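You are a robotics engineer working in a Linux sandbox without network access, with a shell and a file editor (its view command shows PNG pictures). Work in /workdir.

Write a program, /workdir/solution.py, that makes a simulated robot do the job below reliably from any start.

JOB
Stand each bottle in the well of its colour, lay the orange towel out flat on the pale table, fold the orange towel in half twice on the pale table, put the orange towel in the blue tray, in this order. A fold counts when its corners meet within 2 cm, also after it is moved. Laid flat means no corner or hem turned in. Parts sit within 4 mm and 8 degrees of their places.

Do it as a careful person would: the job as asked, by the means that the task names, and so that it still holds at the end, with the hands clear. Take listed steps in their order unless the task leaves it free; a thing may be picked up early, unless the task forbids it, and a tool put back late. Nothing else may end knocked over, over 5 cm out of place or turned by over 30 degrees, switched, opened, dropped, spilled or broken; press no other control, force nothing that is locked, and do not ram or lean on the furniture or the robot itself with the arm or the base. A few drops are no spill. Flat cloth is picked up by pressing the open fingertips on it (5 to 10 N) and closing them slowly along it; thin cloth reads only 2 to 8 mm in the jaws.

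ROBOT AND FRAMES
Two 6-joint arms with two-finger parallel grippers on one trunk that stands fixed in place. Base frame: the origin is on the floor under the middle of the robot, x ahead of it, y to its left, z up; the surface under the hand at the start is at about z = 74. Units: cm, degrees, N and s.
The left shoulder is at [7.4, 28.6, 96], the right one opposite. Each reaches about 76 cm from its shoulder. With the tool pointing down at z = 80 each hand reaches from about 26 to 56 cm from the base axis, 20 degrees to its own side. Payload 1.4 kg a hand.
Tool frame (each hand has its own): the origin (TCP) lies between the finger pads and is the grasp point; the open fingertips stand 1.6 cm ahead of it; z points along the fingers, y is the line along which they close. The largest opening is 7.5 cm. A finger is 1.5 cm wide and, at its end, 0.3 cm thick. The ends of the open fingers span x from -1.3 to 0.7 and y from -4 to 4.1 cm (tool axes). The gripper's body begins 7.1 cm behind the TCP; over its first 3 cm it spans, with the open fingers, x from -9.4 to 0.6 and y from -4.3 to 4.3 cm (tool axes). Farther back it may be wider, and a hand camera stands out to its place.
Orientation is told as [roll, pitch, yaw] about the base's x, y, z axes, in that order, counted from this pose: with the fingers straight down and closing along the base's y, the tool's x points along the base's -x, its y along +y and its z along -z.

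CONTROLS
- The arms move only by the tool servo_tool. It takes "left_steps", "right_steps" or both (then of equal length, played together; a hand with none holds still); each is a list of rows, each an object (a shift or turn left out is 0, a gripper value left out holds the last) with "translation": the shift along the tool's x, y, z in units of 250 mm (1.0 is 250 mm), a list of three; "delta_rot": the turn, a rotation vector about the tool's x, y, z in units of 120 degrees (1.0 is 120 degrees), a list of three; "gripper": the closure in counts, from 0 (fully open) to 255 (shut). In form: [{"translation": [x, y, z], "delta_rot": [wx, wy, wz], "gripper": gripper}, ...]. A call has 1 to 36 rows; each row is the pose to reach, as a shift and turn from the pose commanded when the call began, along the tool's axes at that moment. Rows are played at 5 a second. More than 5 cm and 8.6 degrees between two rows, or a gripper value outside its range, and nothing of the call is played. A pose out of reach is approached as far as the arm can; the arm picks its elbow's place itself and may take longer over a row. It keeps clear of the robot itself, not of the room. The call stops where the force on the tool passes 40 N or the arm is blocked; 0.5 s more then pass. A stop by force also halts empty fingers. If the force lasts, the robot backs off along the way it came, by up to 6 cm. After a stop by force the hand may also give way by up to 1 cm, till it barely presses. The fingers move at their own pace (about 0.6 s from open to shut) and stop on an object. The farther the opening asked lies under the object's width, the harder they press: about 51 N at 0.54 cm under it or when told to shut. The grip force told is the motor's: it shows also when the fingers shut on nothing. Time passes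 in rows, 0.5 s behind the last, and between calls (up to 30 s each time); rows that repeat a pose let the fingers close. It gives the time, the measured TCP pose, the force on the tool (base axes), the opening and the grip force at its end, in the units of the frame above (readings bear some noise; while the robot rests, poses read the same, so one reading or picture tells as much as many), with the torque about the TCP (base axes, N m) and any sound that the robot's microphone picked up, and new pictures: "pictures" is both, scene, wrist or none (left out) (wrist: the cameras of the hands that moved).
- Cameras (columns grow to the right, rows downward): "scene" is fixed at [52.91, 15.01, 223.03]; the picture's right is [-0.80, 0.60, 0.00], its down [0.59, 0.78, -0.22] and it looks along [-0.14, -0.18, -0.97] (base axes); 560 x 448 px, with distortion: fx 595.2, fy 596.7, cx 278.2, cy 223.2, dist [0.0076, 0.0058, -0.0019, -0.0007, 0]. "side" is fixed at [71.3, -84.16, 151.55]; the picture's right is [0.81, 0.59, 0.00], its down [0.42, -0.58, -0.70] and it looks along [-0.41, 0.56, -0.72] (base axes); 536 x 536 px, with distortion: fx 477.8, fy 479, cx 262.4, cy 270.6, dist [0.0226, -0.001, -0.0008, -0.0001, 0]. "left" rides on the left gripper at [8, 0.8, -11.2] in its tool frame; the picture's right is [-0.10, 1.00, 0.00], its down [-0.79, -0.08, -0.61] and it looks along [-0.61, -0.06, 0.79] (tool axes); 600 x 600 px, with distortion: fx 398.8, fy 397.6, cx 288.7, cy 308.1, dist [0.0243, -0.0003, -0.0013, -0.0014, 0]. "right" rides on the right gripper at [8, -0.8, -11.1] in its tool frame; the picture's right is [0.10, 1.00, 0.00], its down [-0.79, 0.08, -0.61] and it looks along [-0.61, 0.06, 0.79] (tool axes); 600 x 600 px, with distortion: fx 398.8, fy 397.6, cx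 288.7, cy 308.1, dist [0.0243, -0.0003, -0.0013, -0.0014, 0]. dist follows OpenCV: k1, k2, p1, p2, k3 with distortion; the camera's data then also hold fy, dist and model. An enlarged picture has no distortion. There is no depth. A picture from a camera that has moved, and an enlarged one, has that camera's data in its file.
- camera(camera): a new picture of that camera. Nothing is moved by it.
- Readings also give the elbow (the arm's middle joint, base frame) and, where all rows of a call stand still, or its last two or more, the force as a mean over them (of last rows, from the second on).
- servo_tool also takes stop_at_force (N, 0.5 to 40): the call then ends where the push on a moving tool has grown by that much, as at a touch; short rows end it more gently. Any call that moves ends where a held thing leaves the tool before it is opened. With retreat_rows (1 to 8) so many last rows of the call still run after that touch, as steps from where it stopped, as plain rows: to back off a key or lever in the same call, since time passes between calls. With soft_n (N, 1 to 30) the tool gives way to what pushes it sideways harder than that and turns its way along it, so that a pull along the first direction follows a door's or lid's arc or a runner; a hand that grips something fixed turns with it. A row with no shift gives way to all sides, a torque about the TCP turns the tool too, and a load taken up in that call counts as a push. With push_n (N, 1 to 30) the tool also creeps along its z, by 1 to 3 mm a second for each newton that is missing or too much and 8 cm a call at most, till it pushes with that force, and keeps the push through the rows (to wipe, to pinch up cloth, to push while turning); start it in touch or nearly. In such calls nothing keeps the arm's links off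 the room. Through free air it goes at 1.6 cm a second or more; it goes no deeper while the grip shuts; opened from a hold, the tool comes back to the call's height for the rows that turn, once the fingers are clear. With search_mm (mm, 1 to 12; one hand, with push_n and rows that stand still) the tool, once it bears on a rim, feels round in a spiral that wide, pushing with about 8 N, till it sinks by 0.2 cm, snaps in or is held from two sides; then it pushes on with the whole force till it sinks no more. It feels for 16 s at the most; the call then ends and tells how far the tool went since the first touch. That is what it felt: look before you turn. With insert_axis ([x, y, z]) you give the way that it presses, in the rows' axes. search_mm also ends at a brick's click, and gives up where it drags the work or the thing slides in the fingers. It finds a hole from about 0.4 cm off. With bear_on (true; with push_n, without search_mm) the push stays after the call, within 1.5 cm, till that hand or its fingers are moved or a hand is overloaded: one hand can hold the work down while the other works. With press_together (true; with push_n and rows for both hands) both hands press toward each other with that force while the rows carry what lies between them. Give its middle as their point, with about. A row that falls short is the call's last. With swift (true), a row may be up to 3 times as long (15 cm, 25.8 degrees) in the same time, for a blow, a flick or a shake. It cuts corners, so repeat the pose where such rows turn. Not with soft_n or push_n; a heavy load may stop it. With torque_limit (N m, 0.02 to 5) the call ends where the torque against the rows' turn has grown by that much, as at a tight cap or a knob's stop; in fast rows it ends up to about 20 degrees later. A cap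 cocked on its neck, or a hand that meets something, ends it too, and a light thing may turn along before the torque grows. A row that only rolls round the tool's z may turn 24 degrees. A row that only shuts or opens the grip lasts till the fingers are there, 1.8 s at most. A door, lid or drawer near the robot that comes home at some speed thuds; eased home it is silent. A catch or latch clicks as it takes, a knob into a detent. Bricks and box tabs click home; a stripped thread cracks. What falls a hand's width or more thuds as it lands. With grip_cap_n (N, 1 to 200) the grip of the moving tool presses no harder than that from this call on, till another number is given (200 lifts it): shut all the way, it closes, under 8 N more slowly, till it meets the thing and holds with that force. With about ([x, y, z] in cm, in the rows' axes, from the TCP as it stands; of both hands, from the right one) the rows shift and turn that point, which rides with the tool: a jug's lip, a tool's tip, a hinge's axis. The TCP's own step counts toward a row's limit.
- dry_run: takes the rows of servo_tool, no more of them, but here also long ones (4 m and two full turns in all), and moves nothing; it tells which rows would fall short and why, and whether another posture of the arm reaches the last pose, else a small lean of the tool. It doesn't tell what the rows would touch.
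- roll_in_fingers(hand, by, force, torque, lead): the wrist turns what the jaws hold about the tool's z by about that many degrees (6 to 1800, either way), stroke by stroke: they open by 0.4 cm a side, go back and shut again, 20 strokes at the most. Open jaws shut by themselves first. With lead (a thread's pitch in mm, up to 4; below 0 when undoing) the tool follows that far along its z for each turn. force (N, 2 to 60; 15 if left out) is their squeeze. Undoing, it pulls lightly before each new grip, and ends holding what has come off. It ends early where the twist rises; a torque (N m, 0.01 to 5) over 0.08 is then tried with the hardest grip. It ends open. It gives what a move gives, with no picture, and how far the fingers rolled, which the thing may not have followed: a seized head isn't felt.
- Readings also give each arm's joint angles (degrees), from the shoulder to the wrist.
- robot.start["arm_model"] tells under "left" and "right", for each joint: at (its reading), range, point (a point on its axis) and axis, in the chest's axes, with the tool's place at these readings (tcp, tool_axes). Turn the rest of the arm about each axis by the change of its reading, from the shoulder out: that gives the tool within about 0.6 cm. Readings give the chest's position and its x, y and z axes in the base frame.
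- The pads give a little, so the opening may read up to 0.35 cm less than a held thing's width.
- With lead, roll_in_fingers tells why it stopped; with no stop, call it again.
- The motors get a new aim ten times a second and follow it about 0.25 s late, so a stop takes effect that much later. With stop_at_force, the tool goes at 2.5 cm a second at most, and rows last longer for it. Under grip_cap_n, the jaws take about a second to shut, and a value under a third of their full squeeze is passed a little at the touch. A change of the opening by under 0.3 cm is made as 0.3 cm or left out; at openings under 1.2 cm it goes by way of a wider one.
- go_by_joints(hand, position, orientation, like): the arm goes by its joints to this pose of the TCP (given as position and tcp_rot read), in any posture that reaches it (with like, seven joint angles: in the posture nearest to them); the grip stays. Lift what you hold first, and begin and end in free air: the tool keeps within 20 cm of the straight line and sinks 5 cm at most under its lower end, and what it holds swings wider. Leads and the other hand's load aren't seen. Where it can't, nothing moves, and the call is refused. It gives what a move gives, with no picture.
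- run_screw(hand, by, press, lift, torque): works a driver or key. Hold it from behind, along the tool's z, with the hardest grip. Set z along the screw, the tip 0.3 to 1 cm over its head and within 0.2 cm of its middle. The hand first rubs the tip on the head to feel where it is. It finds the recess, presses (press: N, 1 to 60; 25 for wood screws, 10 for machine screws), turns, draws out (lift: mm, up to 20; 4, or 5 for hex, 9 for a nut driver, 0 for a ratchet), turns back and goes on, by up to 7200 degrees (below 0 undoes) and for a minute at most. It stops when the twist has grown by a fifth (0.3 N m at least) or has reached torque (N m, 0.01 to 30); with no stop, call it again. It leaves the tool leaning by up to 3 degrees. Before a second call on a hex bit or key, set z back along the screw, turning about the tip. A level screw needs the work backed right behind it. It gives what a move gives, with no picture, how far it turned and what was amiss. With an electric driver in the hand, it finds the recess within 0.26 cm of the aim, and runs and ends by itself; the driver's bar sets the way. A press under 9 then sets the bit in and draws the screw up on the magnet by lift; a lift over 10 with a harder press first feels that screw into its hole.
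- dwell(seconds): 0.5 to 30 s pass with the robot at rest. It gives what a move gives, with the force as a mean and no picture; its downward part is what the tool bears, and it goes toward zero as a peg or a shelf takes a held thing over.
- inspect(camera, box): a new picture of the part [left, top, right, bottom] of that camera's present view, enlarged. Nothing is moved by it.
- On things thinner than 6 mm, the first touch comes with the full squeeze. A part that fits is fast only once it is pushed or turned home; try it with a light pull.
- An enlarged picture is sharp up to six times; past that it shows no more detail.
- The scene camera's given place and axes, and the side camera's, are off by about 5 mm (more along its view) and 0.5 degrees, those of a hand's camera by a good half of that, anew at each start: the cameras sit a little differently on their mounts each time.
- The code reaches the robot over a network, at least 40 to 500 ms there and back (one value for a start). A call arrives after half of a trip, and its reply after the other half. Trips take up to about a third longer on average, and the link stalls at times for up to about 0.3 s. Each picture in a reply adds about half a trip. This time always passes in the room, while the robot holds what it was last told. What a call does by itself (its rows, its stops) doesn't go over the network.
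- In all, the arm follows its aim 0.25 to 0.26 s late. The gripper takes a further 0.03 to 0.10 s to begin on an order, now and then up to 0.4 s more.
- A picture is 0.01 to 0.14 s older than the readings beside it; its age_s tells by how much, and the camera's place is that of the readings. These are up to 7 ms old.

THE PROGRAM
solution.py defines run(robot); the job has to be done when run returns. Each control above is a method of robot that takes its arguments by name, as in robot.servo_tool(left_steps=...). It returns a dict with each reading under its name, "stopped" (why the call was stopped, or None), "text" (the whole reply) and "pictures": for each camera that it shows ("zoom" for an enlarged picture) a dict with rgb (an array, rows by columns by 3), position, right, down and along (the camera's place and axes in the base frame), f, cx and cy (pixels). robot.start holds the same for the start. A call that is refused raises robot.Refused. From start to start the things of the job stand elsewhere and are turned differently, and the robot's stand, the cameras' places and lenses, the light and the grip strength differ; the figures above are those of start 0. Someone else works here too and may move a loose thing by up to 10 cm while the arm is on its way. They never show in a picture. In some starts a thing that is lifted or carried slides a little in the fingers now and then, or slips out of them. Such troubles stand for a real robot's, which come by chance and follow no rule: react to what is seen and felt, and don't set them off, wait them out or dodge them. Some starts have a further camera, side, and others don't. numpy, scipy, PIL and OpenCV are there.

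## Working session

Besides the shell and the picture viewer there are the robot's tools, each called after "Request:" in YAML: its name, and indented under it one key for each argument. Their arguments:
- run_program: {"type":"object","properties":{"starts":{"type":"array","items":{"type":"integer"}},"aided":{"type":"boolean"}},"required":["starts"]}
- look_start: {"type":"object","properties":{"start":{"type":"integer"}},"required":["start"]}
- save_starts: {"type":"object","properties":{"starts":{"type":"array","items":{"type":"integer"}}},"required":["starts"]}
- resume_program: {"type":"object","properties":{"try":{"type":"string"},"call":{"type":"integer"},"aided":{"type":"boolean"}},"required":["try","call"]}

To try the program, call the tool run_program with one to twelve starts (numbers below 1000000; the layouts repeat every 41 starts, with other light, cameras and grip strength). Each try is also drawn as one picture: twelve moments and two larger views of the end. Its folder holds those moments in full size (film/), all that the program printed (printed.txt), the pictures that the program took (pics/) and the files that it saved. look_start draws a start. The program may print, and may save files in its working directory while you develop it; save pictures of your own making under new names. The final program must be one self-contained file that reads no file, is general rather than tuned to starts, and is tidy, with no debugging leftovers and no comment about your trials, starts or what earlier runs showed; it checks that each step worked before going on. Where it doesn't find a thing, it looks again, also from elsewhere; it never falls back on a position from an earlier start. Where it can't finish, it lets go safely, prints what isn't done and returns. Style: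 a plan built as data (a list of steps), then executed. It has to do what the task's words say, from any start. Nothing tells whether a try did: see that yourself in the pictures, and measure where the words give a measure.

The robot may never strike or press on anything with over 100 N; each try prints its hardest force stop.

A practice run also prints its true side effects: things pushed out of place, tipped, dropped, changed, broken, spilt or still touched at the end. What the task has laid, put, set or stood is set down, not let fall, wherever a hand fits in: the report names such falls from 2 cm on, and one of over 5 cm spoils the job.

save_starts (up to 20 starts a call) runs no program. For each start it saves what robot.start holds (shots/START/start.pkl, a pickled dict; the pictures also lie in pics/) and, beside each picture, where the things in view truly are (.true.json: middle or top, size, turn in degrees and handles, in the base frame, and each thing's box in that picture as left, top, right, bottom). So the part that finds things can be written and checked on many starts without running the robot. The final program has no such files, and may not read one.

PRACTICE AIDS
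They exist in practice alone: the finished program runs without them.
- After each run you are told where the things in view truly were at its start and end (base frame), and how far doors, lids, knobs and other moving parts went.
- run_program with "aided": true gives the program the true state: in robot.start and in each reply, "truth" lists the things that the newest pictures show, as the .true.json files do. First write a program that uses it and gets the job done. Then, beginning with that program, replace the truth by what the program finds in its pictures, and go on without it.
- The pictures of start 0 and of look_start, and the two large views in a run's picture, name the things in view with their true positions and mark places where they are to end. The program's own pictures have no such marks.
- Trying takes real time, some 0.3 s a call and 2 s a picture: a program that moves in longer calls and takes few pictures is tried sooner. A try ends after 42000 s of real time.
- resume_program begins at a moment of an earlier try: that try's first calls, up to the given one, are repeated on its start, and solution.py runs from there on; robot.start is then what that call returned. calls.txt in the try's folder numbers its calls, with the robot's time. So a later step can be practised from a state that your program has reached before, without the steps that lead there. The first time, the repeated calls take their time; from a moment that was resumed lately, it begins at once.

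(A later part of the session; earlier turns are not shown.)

```bash
cd /workdir && cat dev/k.sh; cat dev/x4.py; cat src/dbg.py; cat src/tt.py; python3 dev/g.py 055
```

```text
#!/bin/bash
# k.sh RUNNO: steps and towel states
for d in /workdir/runs/$1*; do echo "== $(basename $d)"; grep -A1 -E 'TOWEL' $d/log.txt | grep TRUE > /tmp/_t; grep -E 'STEP|TROUBLE|TOWEL|tray moved' -n $d/log.txt > /tmp/_a; grep -n -A1 TOWEL $d/log.txt | grep TRUE | sed -E 's/^([0-9]+)-.* top/\1:        top/' >> /tmp/_a; sort -n /tmp/_a | cut -d: -f2- | sed -E 's/np.float64//g; s/ +/ /g; s/\[ /[/g' | awk '/^ top/{printf "%s",$0;next}{printf "\n%s",$0}' | cut -c1-230; echo; grep -A8 Traceback $d/printed.txt; done
# x4.py RUNPREFIX 'step name' : top views at the end of that step
import sys,os,re,glob;sys.path.insert(0,'/workdir/dev');os.chdir('/tmp')
from v import *
from sol import *
I=[];N=[]
for d in sorted(glob.glob('/workdir/runs/'+sys.argv[1]+'*')):
    r=os.path.basename(d);V=views(r);log=open(d+'/log.txt').read()
    for m in re.finditer(r'STEP ('+sys.argv[2]+r') \d',log):
        k=re.search(r'\[(\d+) \d+s\] TOWEL',log[m.end():])
        if not k: continue
        S=[v for v in V if v.n==int(k[1])][0];o=find_towel(S,lambda p:p[:,0]<0).points
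        I.append(S.from_above(S.rgb,Grid.around((o.min(0)+o.max(0))/2,np.ptp(o,axis=0).max()/2+1.5,.06),75)[::-1,::-1]);N.append(r[9:]+':'+k[1])
montage(I,int(sys.argv[3]),'/workdir/viz/a.jpg',N,int(sys.argv[4]))

# ---- development only
import pickle, traceback, sys, time
np.set_printoptions(precision=2, suppress=True, linewidth=220)
_LOG = open('log.txt', 'w', buffering=1)
_S = dict(n=0, t=0, truth={}, views=0, last=None)
def _f(x): return round(float(x), 2) if isinstance(x, (float, np.floating)) else x
def dbg(*a): print('[%d %.0fs]' % (_S['n'], _S['t']), *map(_f, a), file=_LOG)
def dbg_move(rig, hand, goal, reply, options):
    arm = rig.arms[hand]
    dbg('   mv', hand[0], 'tip', arm.tip, 'err', arm.read.p - goal.p, norm(turn_vector(goal.R.T @ arm.read.R)), 'F', arm.force, 'w', arm.opening, options or '', reply['stopped'] or '',
        [l for l in reply['text'].split('\n') if not l.startswith(('left_', 'right_', 'chest', 'time', 'left joints', 'right joints', 'stopped in'))] or '')
def dbg_view(rig, view, name):
    _S['views'] += 1
    view.id = _S['n']
    with open('views.pkl', 'ab') as f:
        pickle.dump(dict(n=_S['n'], name=name, jpg=cv2.imencode('.jpg', view.rgb, [1, 97, cv2.IMWRITE_JPEG_SAMPLING_FACTOR, cv2.IMWRITE_JPEG_SAMPLING_FACTOR_444])[1], K=view.K, pose=tuple(view.pose), balance=view.balance, truth=dict(_S['truth']),
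                         tools={h: tuple(a.pose) for h, a in rig.arms.items()}, openings={h: a.opening for h, a in rig.arms.items()}), f)
def dbg_img(name, rgb): cv2.imwrite('d%03d_%s.jpg' % (_S['n'], name), np.ascontiguousarray(rgb[..., ::-1]))
def truth(name): return _S['truth'].get(name)
def _take_truth(reply):
    for t in reply.get('truth') or []: _S['truth'][t['name']] = t
_call = Rig.call
def _logged(self, control, **k):
    _S['n'] += 1
    reply = _call(self, control, **k)
    _S['t'] = reply.get('time', _S['t']); _S['last'] = reply
    _take_truth(reply)
    return reply
Rig.call = _logged
def save_cal(rig):
    pickle.dump(dict(errors={h: a.errors for h, a in rig.arms.items()}, scene=tuple(rig.scene.pose), balance=rig.balance), open('cal.pkl', 'wb'))
def dbg_bottle(view, mask, pose, room):
    im = view.rgb.copy(); im[morph(mask, cv2.MORPH_GRADIENT, 1) & mask] = (0, 255, 255)
    cv2.polylines(im, [cv2.convexHull(np.round(view.pixel(placed(pose, BOTTLE))).astype(np.int32))], True, (255, 0, 255), 1)
    for w in WELLS: cv2.polylines(im, [np.round(np.clip(view.pixel(placed(room.holder.pose, w + circle(2.125))), -9000, 9000)).astype(np.int32)], True, (0, 0, 0), 1)
    dbg_img('b', im)

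def _true_towel():
    t = truth('orange towel')
    if not t: return ''
    c = np.array(t['own_corners'])
    return ('TRUE', c.ravel(), 'top', t['top_z'], 'open', t['lies_open'], 'gaps03,12,01,23', np.array([norm((c[a] - c[b])[:2]) for a, b in ((0, 3), (1, 2), (0, 1), (2, 3))]))
def dbg_towel(room):
    s = fit_sheet(room.towel)
    dbg('TOWEL area', area_within(room.towel.points), 'at', s.pose.p[:2], bearing(s.pose.R[:, 0]), 'sides', s.sides, 'ragged', s.ragged, 'flaws', [round(c.flaw, 1).item() for c in find_corners(room.towel)])
    dbg('     ', *_true_towel())
PICS = False
def dbg_side(rig, r=24):
    if not PICS or _S.get('side') is False: return
    try:
        if 'side' not in _S: _S['side'] = rig.call('camera', camera='side')['pictures']['side']
        p = np.mean([rig.arms[h].tip for h in holding(rig) or HANDS], axis=0); p[2] = (p[2] + 74) / 2
        v = View.of(_S['side']); px = v.pixel(p + circle(r)); c = px.mean(0); s = max(np.ptp(px, axis=0).max() / 2, 45)
        c = np.clip(c, s, np.array(v.rgb.shape[1::-1]) - s)
        dbg_img('side', rig.call('inspect', camera='side', box=[int(c[0] - s), int(c[1] - s), int(c[0] + s), int(c[1] + s)])['pictures']['zoom']['rgb'])
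        dbg('     ', *_true_towel())
    except Trouble: _S['side'] = False
def dbg_hold(rig, side=False):
    if not PICS: return
    for h in holding(rig): rig.hand_view(h)
    if side: dbg_side(rig, 18)
    else: dbg('     ', *_true_towel())
PICS=True
def run(robot):
    _take_truth(robot.start);rig=Rig(robot);room=Room();tries=Counter()
    calibrate(rig);save_cal(rig)
    survey_bench(rig,room);survey_towel(rig,room)
    print([(s.name,carry_out(rig,room,s,tries)) for s in towel_steps()],tries)
055_start0
   3 quart (-10.8  20.4 z 0.2) ( 12.6  12.8 z 0.0) ( 10.0   5.3 z 0.0)  pairs 12 23.1 34 7.9 23 24.7 14 11.3 | 13 17.9 24 25.7
   55 quart ( -4.7 -12.2 z 1.6) (  5.1 -11.0 z 0.0) ( -7.5   6.8 z 0.0)  pairs 12 13.1 34 21.8 23 9.8 14 10.2 | 13 12.1 24 19.3
   83 quart ( -1.1 -15.5 z 3.8) (  6.3 -18.7 z 0.8) (  3.3  -7.7 z 0.0)  pairs 12 15.5 34 11.5 23 8.1 14 8.4 | 13 19.8 24 8.9
   109 quart ( -1.3 -11.7 z 0.1) ( -7.2 -30.7 z 0.0) (-11.2  -2.6 z 0.0)  pairs 12 11.7 34 28.4 23 19.9 14 11.5 | 13 31.5 24 13.4
055_start1
   3 quart (-11.0  17.5 z 0.0) ( 11.0  12.2 z 0.9) ( 10.8   5.3 z 0.0)  pairs 12 20.7 34 6.9 23 22.6 14 12.0 | 13 16.4 24 25.0
   102 half L ( -1.1  -1.1 z 2.0) R ( -0.3   1.7 z 1.1)
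   111 half L ( -1.1  -1.0 z 2.0) R ( -0.1   0.9 z 0.6)
   137 quart (-28.5  -2.9 z 0.0) (-14.1  -0.7 z 0.6) ( -2.9   4.1 z 0.5)  pairs 12 28.6 34 12.1 23 14.6 14 5.0 | 13 14.1 24 26.5
   164 quart (  1.3  25.0 z 0.0) (  5.0  18.3 z 0.1) (  5.3   0.1 z 0.5)  pairs 12 25.0 34 18.2 23 7.6 14 5.3 | 13 19.0 24 25.1
055_start10
   3 quart ( -4.5  21.5 z 0.2) ( 16.4  12.0 z 3.1) ( 12.1   3.4 z 0.0)  pairs 12 22.0 34 9.7 23 23.0 14 12.5 | 13 20.3 24 24.6
   100 half L ( -2.2   0.7 z 2.1) R ( -0.2   2.5 z 0.7)
   109 half L ( -2.2   0.8 z 2.1) R ( -0.0   2.2 z 0.6)
   133 quart ( -1.7   1.2 z 0.7) ( -0.4   1.2 z 1.3) ( -1.0   0.4 z 3.1)  pairs 12 2.1 34 1.0 23 1.3 14 1.1 | 13 1.3 24 1.1
   150 quart ( -1.6   1.9 z 0.3) (  0.0   1.9 z 0.9) ( -0.4   0.3 z 3.2)  pairs 12 2.4 34 1.7 23 1.6 14 0.5 | 13 1.9 24 2.0
055_start11
   3 quart (  0.3  20.4 z 0.0) ( 12.3   2.6 z 2.0) ( 12.5   1.2 z 0.0)  pairs 12 20.4 34 1.5 23 21.4 14 12.6 | 13 12.6 24 22.8
   54 quart ( -1.1 -15.8 z 1.7) (  6.4 -14.2 z 0.1) (-18.2  -5.9 z 0.1)  pairs 12 15.8 34 25.9 23 7.6 14 19.1 | 13 15.6 24 19.8
   79 half L ( 16.2 -10.3 z 0.6) R (-19.3  -7.6 z 0.9)
   102 quart (-20.5  20.0 z 1.7) ( -5.8  17.5 z 2.0) (  5.2   8.1 z 0.0)  pairs 12 28.7 34 14.4 23 15.0 14 9.6 | 13 18.4 24 28.3
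   125 half L ( -2.2  23.4 z 0.0) R (  0.6  31.1 z 0.0)
055_start3
   3 quart ( 11.4  20.5 z 0.2) ( 18.5  -2.6 z 0.0) ( 11.3  -3.4 z 0.0)  pairs 12 23.4 34 7.3 23 24.1 14 11.8 | 13 18.7 24 23.9
   102 half L ( -0.9   2.4 z 1.7) R (  2.0   3.0 z 0.4)
   111 half L ( -0.9   2.5 z 1.6) R (  2.2   3.0 z 0.4)
   136 quart (  7.8 -29.2 z 0.0) (  6.7 -29.3 z 0.6) ( -3.0  -3.0 z 2.8)  pairs 12 30.2 34 28.0 23 1.1 14 4.3 | 13 30.1 24 28.3
   164 quart ( 27.1 -18.2 z 0.8) ( 23.6 -17.2 z 0.9) (-12.0 -14.2 z 1.2)  pairs 12 32.7 34 35.6 23 3.7 14 18.6 | 13 29.2 24 39.3
055_start4
   3 quart ( 12.9  19.0 z 0.2) ( 18.0  -4.9 z 1.2) ( 11.3  -4.7 z 0.0)  pairs 12 23.0 34 6.6 23 24.4 14 12.3 | 13 18.6 24 23.7
   152 half L ( -0.8   0.9 z 2.2) R ( -0.0   1.4 z 0.7)
   161 half L ( -0.7   0.7 z 2.3) R ( -0.1   1.3 z 0.6)
   185 quart (  0.0   0.9 z 0.7) ( -0.4   2.2 z 1.5) ( -0.6   0.6 z 2.1)  pairs 12 0.9 34 1.6 23 1.4 14 0.8 | 13 2.3 24 0.7
   202 quart ( -0.1   1.4 z 0.7) ( -1.2   3.0 z 1.4) ( -1.0   1.4 z 2.1)  pairs 12 1.4 34 1.6 23 2.0 14 1.7 | 13 3.3 24 0.9
055_start5
   3 quart (-10.0  20.4 z 0.1) ( 14.0  12.3 z 0.0) ( 10.4   5.9 z 0.0)  pairs 12 22.7 34 7.3 23 25.4 14 11.9 | 13 18.6 24 25.0
   112 half L ( -1.4   0.4 z 2.2) R (  1.3   1.8 z 1.3)
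   121 half L ( -1.5   0.3 z 2.3) R (  1.3   1.5 z 1.3)
   145 quart ( -0.9   1.1 z 0.6) (  0.4   1.9 z 0.9) ( -2.0   1.1 z 2.2)  pairs 12 1.4 34 2.5 23 1.5 14 2.3 | 13 1.9 24 1.1
   162 quart ( -0.6   1.8 z 0.6) (  0.7   2.3 z 0.8) ( -1.0   1.5 z 1.9)  pairs 12 1.9 34 2.0 23 1.4 14 1.8 | 13 2.4 24 0.6
   171 quart ( -0.6   1.8 z 0.6) (  0.8   2.3 z 0.8) ( -1.1   1.5 z 1.9)  pairs 12 1.9 34 2.1 23 1.5 14 1.8 | 13 2.5 24 0.6
055_start6
   3 quart ( -7.9  19.9 z 0.1) ( 14.2  13.4 z 3.8) ( 11.2   5.2 z 0.0)  pairs 12 21.4 34 8.8 23 23.0 14 12.3 | 13 19.6 24 24.1
   61 half L (-22.6  -0.2 z 2.0) R (-25.0  -5.0 z 1.8)
055_start8
   3 quart ( -7.1  20.2 z 0.1) ( 13.3  12.2 z 4.8) ( 11.1   2.6 z 0.0)  pairs 12 21.4 34 9.8 23 21.9 14 11.4 | 13 18.1 24 25.2
   69 quart ( 20.1  11.6 z 0.1) ( 10.3  -4.0 z 0.0) ( -4.0   2.6 z 1.2)  pairs 12 23.2 34 15.7 23 18.4 14 4.8 | 13 11.0 24 25.7
   94 quart ( -2.1 -12.4 z 0.1) ( -7.4 -31.9 z 0.0) (  1.8 -22.0 z 0.0)  pairs 12 12.5 34 13.5 23 20.2 14 22.1 | 13 32.7 24 10.4
   123 quart (  5.8   4.3 z 0.6) ( 29.8  -6.2 z 2.0) ( 10.9  18.1 z 0.2)  pairs 12 7.2 34 30.8 23 26.2 14 21.1 | 13 30.4 24 14.7
   151 half L ( -6.3 -23.6 z 0.6) R (  1.3  35.4 z 0.2)
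055_start9
   3 quart ( -2.4  21.0 z 0.0) ( 17.0   9.6 z 2.9) ( 12.0   2.5 z 0.0)  pairs 12 21.2 34 8.6 23 22.5 14 12.3 | 13 19.5 24 23.5
   54 quart (  1.7 -28.6 z 0.0) ( -0.9  -5.3 z 0.6) ( -1.6   4.9 z 0.2)  pairs 12 28.7 34 10.2 23 23.4 14 5.1 | 13 5.4 24 33.7
   81 half L (-10.0 -12.7 z 0.1) R ( -5.1  31.4 z 3.5)
   107 half L (-12.2 -20.7 z 0.0) R (  7.7 -21.9 z 5.5)
```

```bash
cd /workdir && python3 dev/x4.py 055 'lay the towel out flat' 7 270
```

```text
(no output)
```

View /workdir/viz/a.jpg

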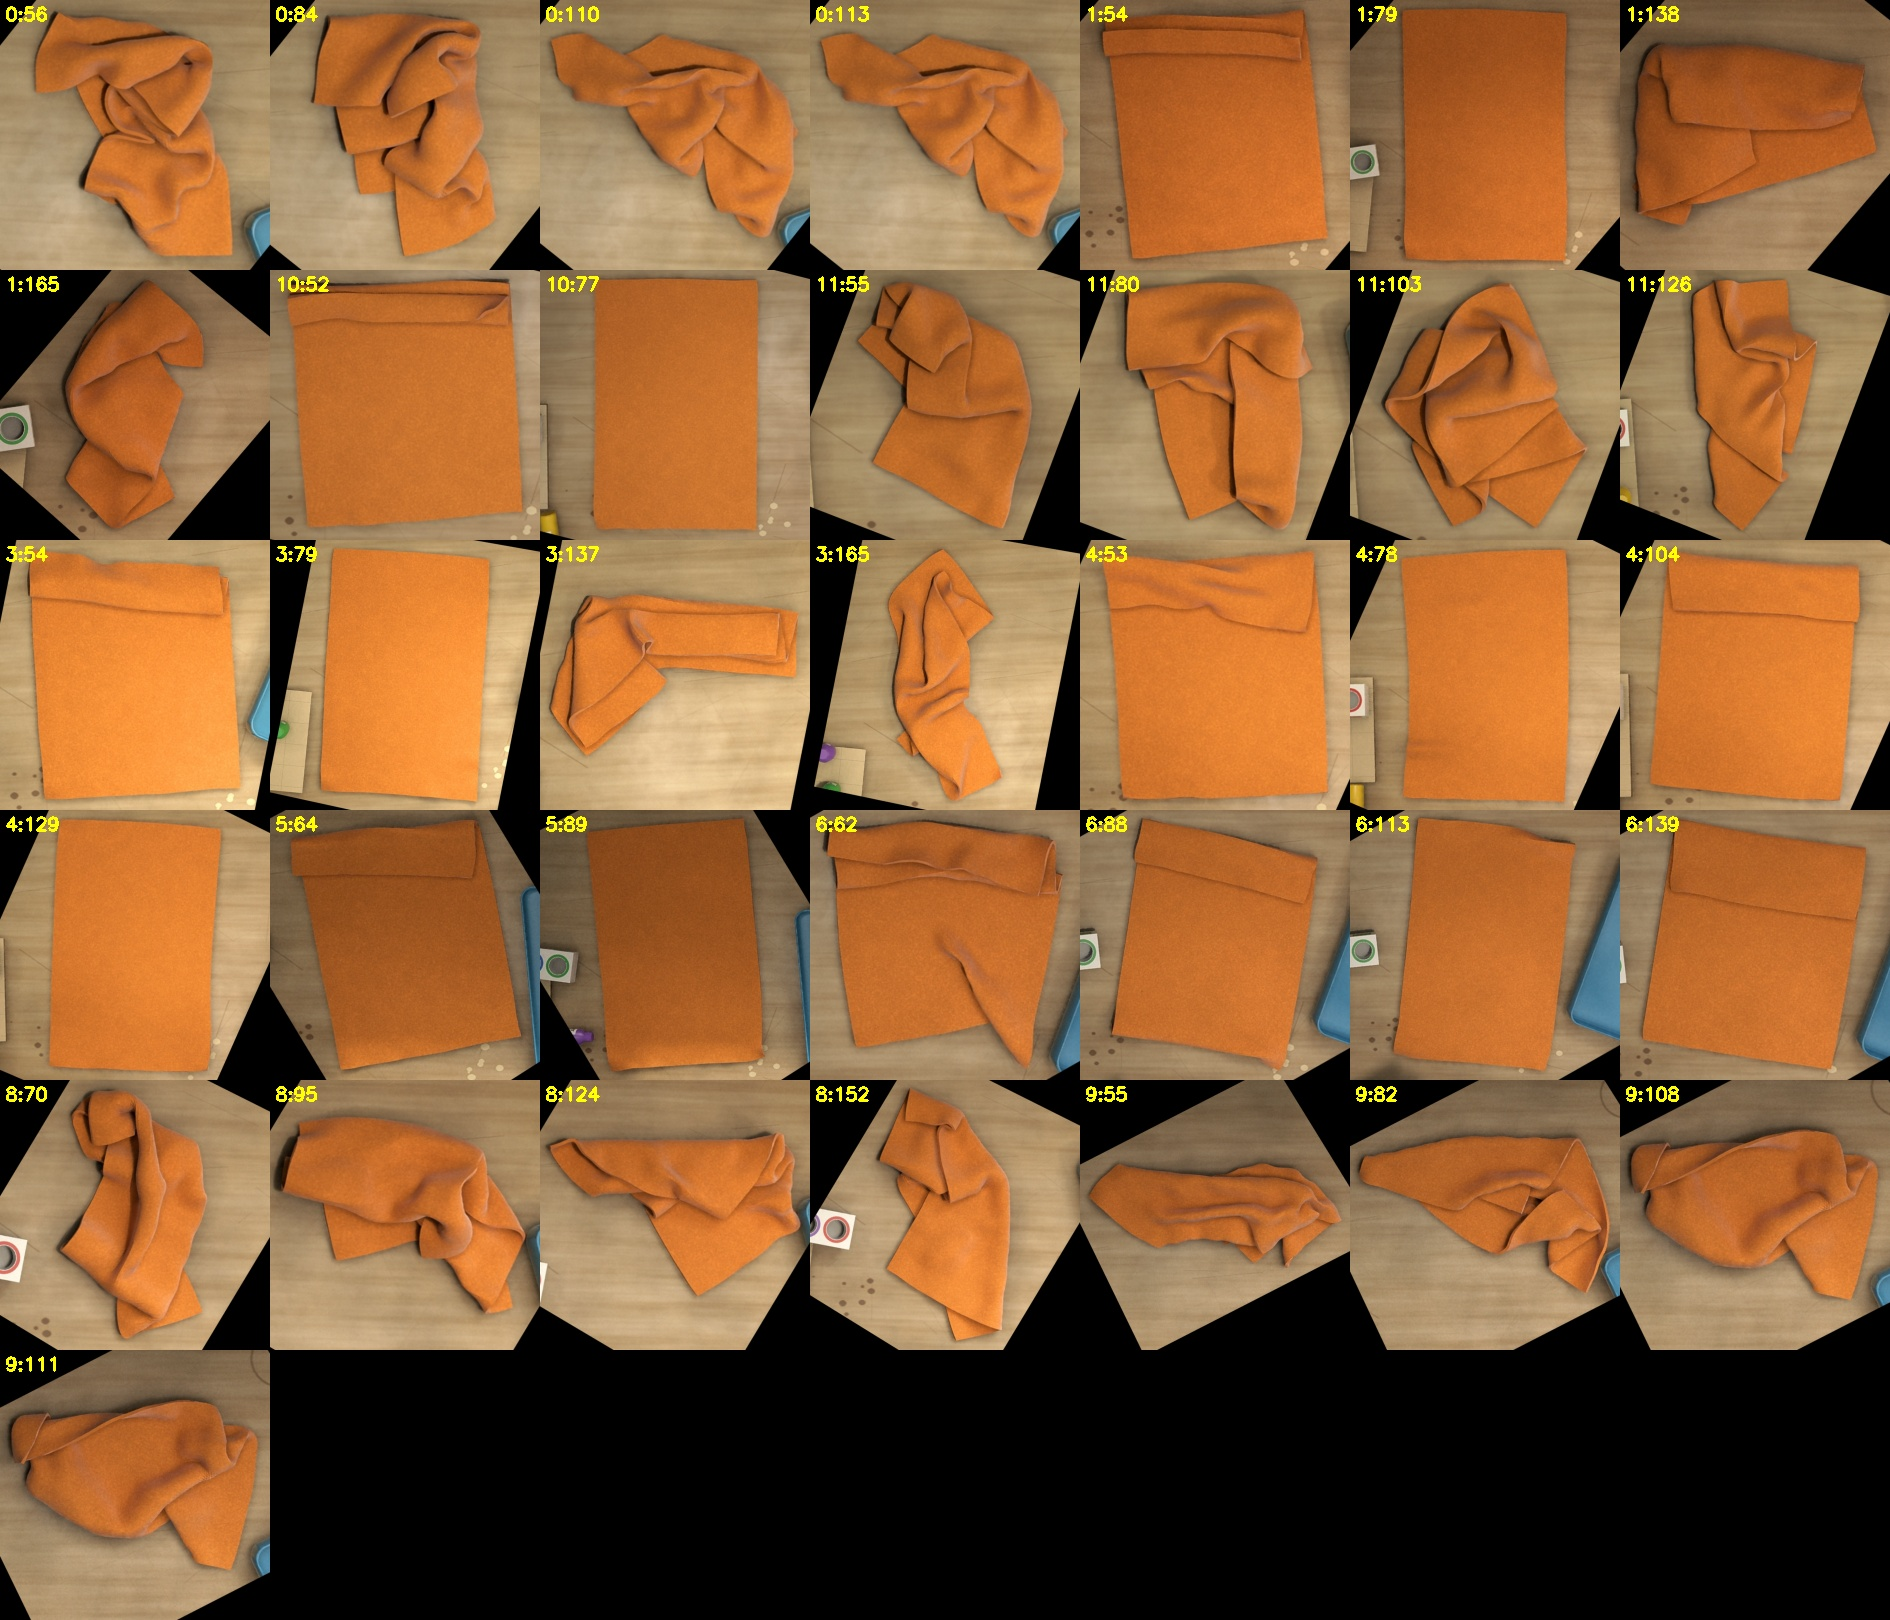

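```bash
cd /workdir
cat dev/g.py; awk -F'[][ ]' '$2>=79 && $2<=103' runs/055_start3/log.txt | cut -c1-260 | sed -E 's/ +/ /g'
```

```text
#!/usr/bin/env python3
# g.py RUNPREFIX: true corners, relative to the lowest, in the frame of the towel's own sides (a = out over the hems, b = out over the fold-2 open side)
import sys,os,glob;sys.path.insert(0,'/workdir/dev');os.chdir('/tmp')
from v import *
from sol import *
def row(t):
    c=np.array(t['own_corners']);o=np.array(t['corners']);m=np.array(t['centre'])
    if not 0.2<t['lies_open']<0.6: return
    e=np.roll(o,-1,0)-o;e[:,2]=0
    ang=np.degrees(np.angle(np.sum(np.exp(4j*np.radians(bearing(e))))))/4
    dirs=heading(ang+90*np.arange(4));mid=c.mean(0)-m;mid[2]=0
    a=dirs[(dirs@mid).argmax()];b=np.cross(UP,a)
    f=lambda p,q:'(%5.1f %5.1f z%4.1f)'%((p-q)@a,(p-q)@b,p[2]-q[2])
    if t['lies_open']>0.4:
        P=sorted([sorted([c[0],c[3]],key=lambda p:p[2]),sorted([c[1],c[2]],key=lambda p:p[2])],key=lambda p:-p[0]@b)
        return 'half L '+f(P[0][1],P[0][0])+' R '+f(P[1][1],P[1][0])
    k=c[:,2].argmin();order=[k,3-k,(3-k)^1,k^1]
    d=lambda i,j:norm((c[order[i]]-c[order[j]])[:2])
    return 'quart '+' '.join(f(c[i],c[k]) for i in order[1:])+'  pairs 12 %.1f 34 %.1f 23 %.1f 14 %.1f | 13 %.1f 24 %.1f'%(d(0,1),d(2,3),d(1,2),d(0,3),d(0,2),d(1,3))
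for d in sorted(glob.glob('/workdir/runs/'+sys.argv[1]+'*')):
    r=os.path.basename(d);print(r);last=None
    if not os.path.exists(d+'/views.pkl'): continue
    for v in views(r):
        t=v.truth.get('orange towel')
        if t and v.name=='scene' and min(v.openings.values())>3:
            s=row(t)
            if s and s!=last: print('  ',v.n,s)
            last=s
[79 137s] TOWEL area 1341.63 at [ 46.37 -14.58] -3.39 sides [29.07 45.05 28.84 45.04] ragged 0.53 flaws [0.0, 0.3, 0.3, 0.6]
[79 137s] TRUE [ 21.1 -28.6 74.8 24.5 0.3 74.3 69.6 -4. 74.3 66.3 -33. 74.3] top 74.8 open 1.0 gaps03,12,01,23 [45.41 45.3 29.1 29.19]
[79 137s] STEP fold the towel in half 1
[79 137s] take edge 7.86 {'left': (np.float64(-130.0), array([-0.18, -0.25, -0.95])), 'right': (np.float64(-58.0), array([-0.19, 0.36, -0.91]))}
[80 140s] mv l tip [26.07 -0.05 89.13] err [0.39 0.25 0.13] 0.41 F [-2.4 2.5 -0.5] w 5.76 
[80 140s] mv r tip [ 24.01 -26.7 89.21] err [ 0.17 -0.09 0.22] 0.5 F [ 1.2 -1.3 0.1] w 5.8 
[81 142s] mv l tip [25.65 -0.41 79.44] err [-0.05 -0.1 -0.22] 0.18 F [-3.1 2.8 0.4] w 5.76 
[81 142s] mv r tip [ 24.04 -26.77 79.96] err [ 0.19 -0.15 0.24] 0.42 F [-0.4 0.2 0.6] w 5.8 
[82 142s] confirm left 2.5 73 0
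[82 142s] confirm left -2.5 59 0
[83 142s] confirm right 2.5 73 0
[83 142s] confirm right -2.5 73 0
[84 143s] mv l tip [25.61 -0.39 74.69] err [-0.09 -0.09 0.04] 0.23 F [ 0.8 -0.7 1.1] w 5.76 
[84 143s] mv r tip [ 23.8 -26.58 74.97] err [-0.05 0.04 0.25] 0.63 F [0.2 0. 0.6] w 5.8 
[85 147s] mv l tip [27.46 -1.95 74.46] err [-0.51 0.15 -0.1 ] 0.74 F [-2.4 1.8 7.9] w 0.49 {'push_n': 6, 'insert_axis': [0.30891110196884675, -0.02617694830787315, 0.9507306129801857]} 
[86 151s] mv r tip [ 25.06 -24.29 74.16] err [-1.09 0.69 -0.48] 3.46 F [ 1.6 -3.8 6.3] w 0.36 {'push_n': 6, 'insert_axis': [-0.4065972645866925, -0.02617694830787316, 0.9132324084305738]} 
[87 152s] mv l tip [27.7 -2.06 77.52] err [ 0.23 -0.11 -0.43] 0.45 F [-0.5 0. -1.2] w 0.49 
[87 152s] mv r tip [ 26.05 -24.8 76.89] err [ 0.88 -0.47 -0.71] 0.67 F [-1.3 -0.9 0.8] w 0.32 
[89 152s] TRUE [ 24.8 -26.1 77.3 27.7 -2.6 77.4 69.2 -4.6 74.3 64.3 -33.5 74.3] top 79.2 open 0.96 gaps03,12,01,23 [40.19 41.55 23.68 29.31]
[89 152s] carry [('l', array([29.7 , -1.89, 80. ]), array([0., 0., 0.])), ('r', array([ 28.02, -25.64, 80. ]), array([15., -0., 0.]))] 0.44
[89 152s] carry [('l', array([ 30.7 , -1.96, 101. ]), array([-15., -15., -0.])), ('r', array([ 29.01, -25.71, 101. ]), array([ 15., -15., 0.]))] 1.51
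[89 152s] carry [('l', array([36.69, -2.38, 91. ]), array([-15., -0., -0.])), ('r', array([ 35. , -26.14, 91. ]), array([15., 0., -0.]))] 0.86
[90 157s] mv l tip [36.87 -2.56 91.22] err [ 0.16 -0.19 0.23] 1.02 F [-2.3 3.3 -1.8] w 0.48 
[90 157s] mv r tip [ 34.95 -26.21 90.84] err [-0.07 -0.06 -0.15] 0.22 F [-2.7 1. -0.8] w 0.31 
[91 157s] far edge [32.36 3.27 0. ] 1.39 {'left': array([ 2.77, -2.86, 0.46]), 'right': array([1.95, 3.77, 0.16])}
[92 157s] TRUE [ 33.3 -28. 91.5 36.4 -3.4 91.3 56.6 0. 74.3 53.9 -29. 74.3] top 93.2 open 0.58 gaps03,12,01,23 [20.62 20.48 24.79 29.13]
[92 157s] carry [('l', array([43.5 , 1.04, 88.5 ]), array([ 0., -15., -0.])), ('r', array([ 44. , -22.77, 88.5 ]), array([15., 0., -0.]))] 0.65
[92 157s] carry [('l', array([47.8 , 1.13, 84. ]), array([ -0., -15., -0.])), ('r', array([ 48.3 , -22.68, 84. ]), array([15., 0., 15.]))] 0.95
[92 157s] carry [('l', array([50.5 , 1.19, 77.3 ]), array([ 0., -15., -0.])), ('r', array([ 51. , -22.62, 77.3 ]), array([15., -0., 15.]))] 1.71
[93 161s] mv l tip [50.75 1.09 77.62] err [ 0.24 -0.11 0.33] 0.93 F [ 2. -2. 1.] w 0.48 
[93 161s] mv r tip [ 51.08 -22.92 77.24] err [ 0.04 -0.28 -0.07] 0.35 F [ 2.5 -0.4 -0.7] w 0.31 
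[94 161s] crease 101 [ 0.2 -1.57]
[94 161s] carry [('l', array([52.59, 1.11, 76. ]), array([ -0., -15., -15.])), ('r', array([ 50.93, -22.65, 76. ]), array([15., -0., 30.]))] 2.38
[95 162s] mv l tip [52.75 0.9 76.2 ] err [ 0.14 -0.22 0.2 ] 0.69 F [-4.6 3.6 0.8] w 0.48 
[95 162s] mv r tip [ 51.11 -22.83 76.03] err [ 0.13 -0.19 0.01] 0.89 F [-2.3 1.2 1. ] w 0.31 
[97 162s] TRUE [ 49.6 -25.3 76.7 52.2 -0.5 76.3 56.6 0. 74.3 53.9 -29. 74.3] top 77.9 open 0.51 gaps03,12,01,23 [ 5.67 4.43 24.94 29.13]
[98 164s] mv l tip [54.63 2.16 76.94] err [ 0.22 -0.08 0.31] 0.78 F [-2. 1.4 1.3] w 5.51 
[98 164s] mv r tip [ 53.5 -23.31 75.57] err [ 0.05 -0.27 -0.18] 0.56 F [-2.7 -0.1 -0.1] w 5.46 
[99 169s] mv l tip [56.3 5.9 80.42] err [ 0.25 -0. 0.25] 0.58 F [ 2.6 -2.3 -0.7] w 5.51 
[99 169s] mv r tip [ 56.35 -25.91 79.47] err [ 0.02 -0.11 -0.26] 0.63 F [3.9 0.2 0.5] w 5.46 
[100 170s] mv l tip [52.76 9.11 88.01] err [-0.24 0.18 -0.01] 1.47 F [ 4.9 -3.5 0.7] w 5.51 
[100 170s] mv r tip [ 50.41 -25.86 87.71] err [ 0.08 -0.07 -0.3 ] 0.64 F [ 1. 0.3 -0.9] w 5.46 
[101 174s] mv l tip [ 8.28 3.72 97.82] err [-0.02 -0.4 -0.21] 0.59 F [ 1.1 -1.5 2.2] w 5.51 
[101 174s] mv r tip [ 5.64 -55.73 97.95] err [-0.32 0.31 -0.09] 0.47 F [-0.4 -2.7 1.2] w 5.46 
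[102 174s] tray 0.22 [ 50.25 -52.47 74. ] 157.22
[103 174s] TOWEL area 688.2 at [ 45.14 -11.27] 0.55 sides [29.64 20.4 31.22 21.56] ragged 2.04 flaws [0.2, 17.6, 22.4, 0.6, 0.2]
[103 174s] TRUE [ 56. -26.1 74.7 55.6 2.6 76. 56.4 0.2 74.3 53.9 -29. 74.3] top 76.5 open 0.52 gaps03,12,01,23 [ 3.58 2.53 28.7 29.31]
[103 174s] STEP turn the halved towel 1
[103 174s] slide (-7.5, 10.5) -92 2.66 {'left': (array([ 60. , -36.55]), array([-0.26, -0.5 ])), 'right': (array([120. , 23.45]), array([0.26, 0. ]))}
```

```bash
cd /workdir && cat dev/s.py dev/v.py; python3 dev/x4.py 055 'fold the towel in half|fold the towel in half again|put the towel in the tray' 4 440
```

```text
#!/usr/bin/env python3
# s.py run cols size first last [names]: views and side pictures in order; full scene views skipped
import sys,glob,os;sys.path.insert(0,'/workdir/dev');os.chdir('/tmp')
from v import *
import sol
def items(run,a,b,names=()):
    I=[]
    for v in views(run):
        if not a<=v.n<=b or (names and v.name not in names): continue
        if v.name=='scene':
            c=v.point(np.array(v.rgb.shape[1::-1])/2,74);r=sol.norm(c-v.pose.p)*v.rgb.shape[0]/v.K[0,0]/2
            if r>42 and 'full' not in names: continue
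            I.append((v.n,v.from_above(v.rgb,sol.Grid.around(c,r,r/250),74.6)[::-1,::-1],'top'))
        else: I.append((v.n,v.rgb[30:480,75:525],v.name[0]))
    for f in glob.glob(f'/workdir/runs/{run}/d*_side.jpg'):
        n=int(os.path.basename(f)[1:].split('_')[0])
        if a<=n<=b and (not names or 'side' in names): I.append((n,cv2.imread(f)[...,::-1],'side'))
    return sorted(I,key=lambda i:i[0])
if __name__=='__main__':
    a=sys.argv;I=[(r.split('start')[1]+':%d%s'%(n,k[0]),im) for r in a[1].split(',') for n,im,k in items(r,int(a[4]),int(a[5]),a[6:])]
    montage([i[1] for i in I],int(a[2]),'/workdir/viz/a.jpg',[i[0] for i in I],int(a[3]));print(len(I))
#!/usr/bin/env python3
# v.py run cols size first last [name]: views from views.pkl
import sys,glob,cv2
sys.path.insert(0,'/workdir/dev')
from common import *
def views(run):
    import sol
    out=[]
    with open(f'/workdir/runs/{run}/views.pkl','rb') as f:
        while True:
            try: d=pickle.load(f)
            except EOFError: break
            v=sol.View(cv2.imdecode(d['jpg'],1),d['K'],sol.Pose(*d['pose']));v.balance=d['balance'];v.n=d['n'];v.name=d['name'];v.truth=d['truth'];v.tools={h:sol.Pose(*p) for h,p in d['tools'].items()};v.openings=d['openings'];out.append(v)
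    return out
if __name__=='__main__':
    a=sys.argv;V=[v for v in views(a[1]) if int(a[4])<=v.n<=int(a[5]) and (len(a)<7 or v.name in a[6:])]
    montage([v.rgb for v in V],int(a[2]),'/workdir/viz/a.jpg',[v.n for v in V],int(a[3]));print(len(V))
```

View /workdir/viz/a.jpg

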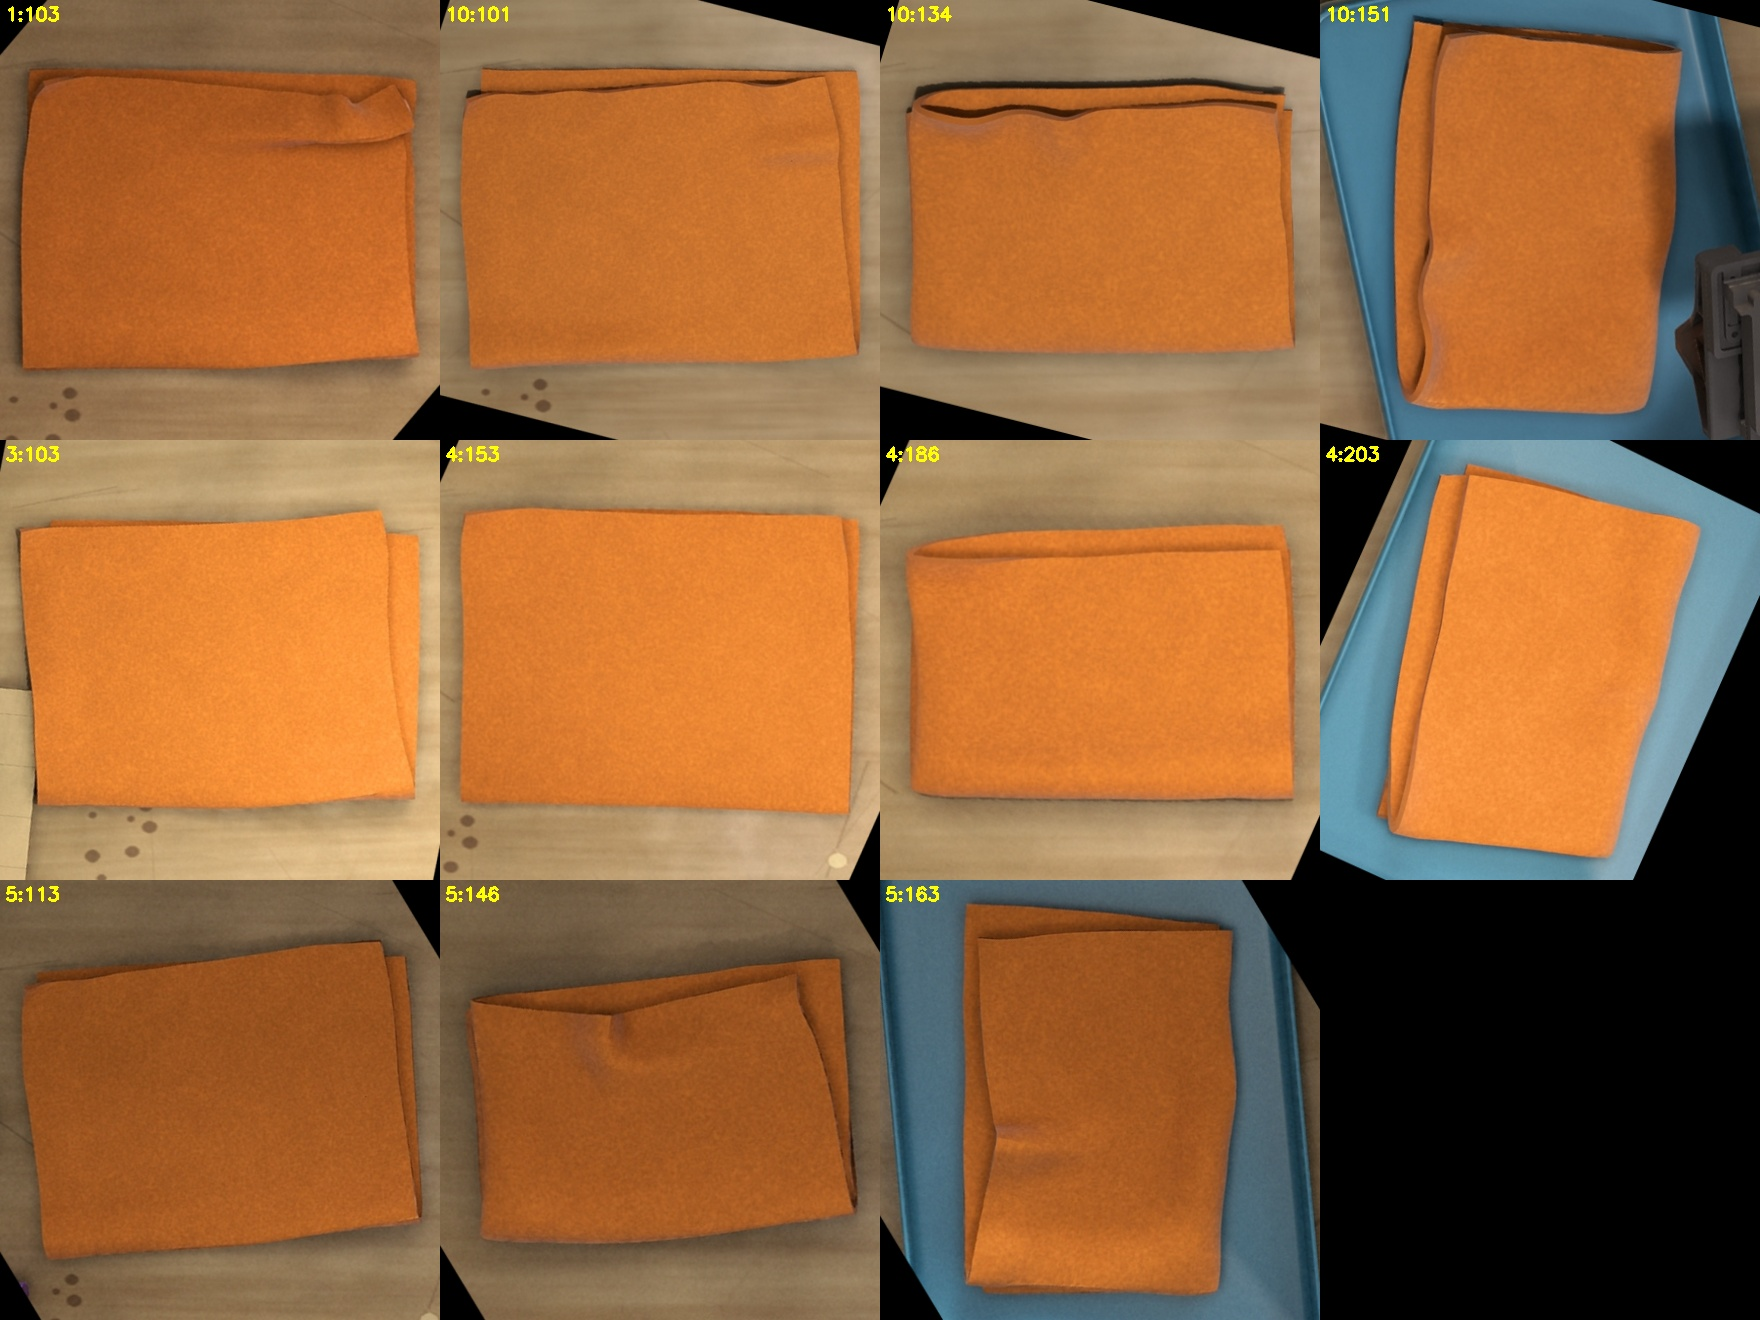

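```bash
cd /workdir && cat > dev/x5.py <<'E'
# x5.py RUNPREFIX 'log regex' d0 d1 cols size [names]: pictures from d0 to d1 calls after each matching log line
import sys,os,re,glob;sys.path.insert(0,'/workdir/dev');os.chdir('/tmp')
from s import *
a=sys.argv;I=[]
for pre in a[1].split(','):
  for d in sorted(glob.glob('/workdir/runs/'+pre+('' if 'start' in pre else '*'))):
    r=os.path.basename(d)
    for m in re.finditer(r'\[(\d+) \d+s\] +'+a[2],open(d+'/log.txt').read()):
        n=int(m[1]);I+=[(r[9:]+':%d%s'%(k,t[0]),im) for k,im,t in items(r,n+int(a[3]),n+int(a[4]),a[7:])]
montage([i[1] for i in I],int(a[5]),'/workdir/viz/a.jpg',[i[0] for i in I],int(a[6]));print(len(I))
E
python3 dev/x5.py 055_start3,055_start4,055_start10 'crease' 0 3 6 320
```

```text
15
```

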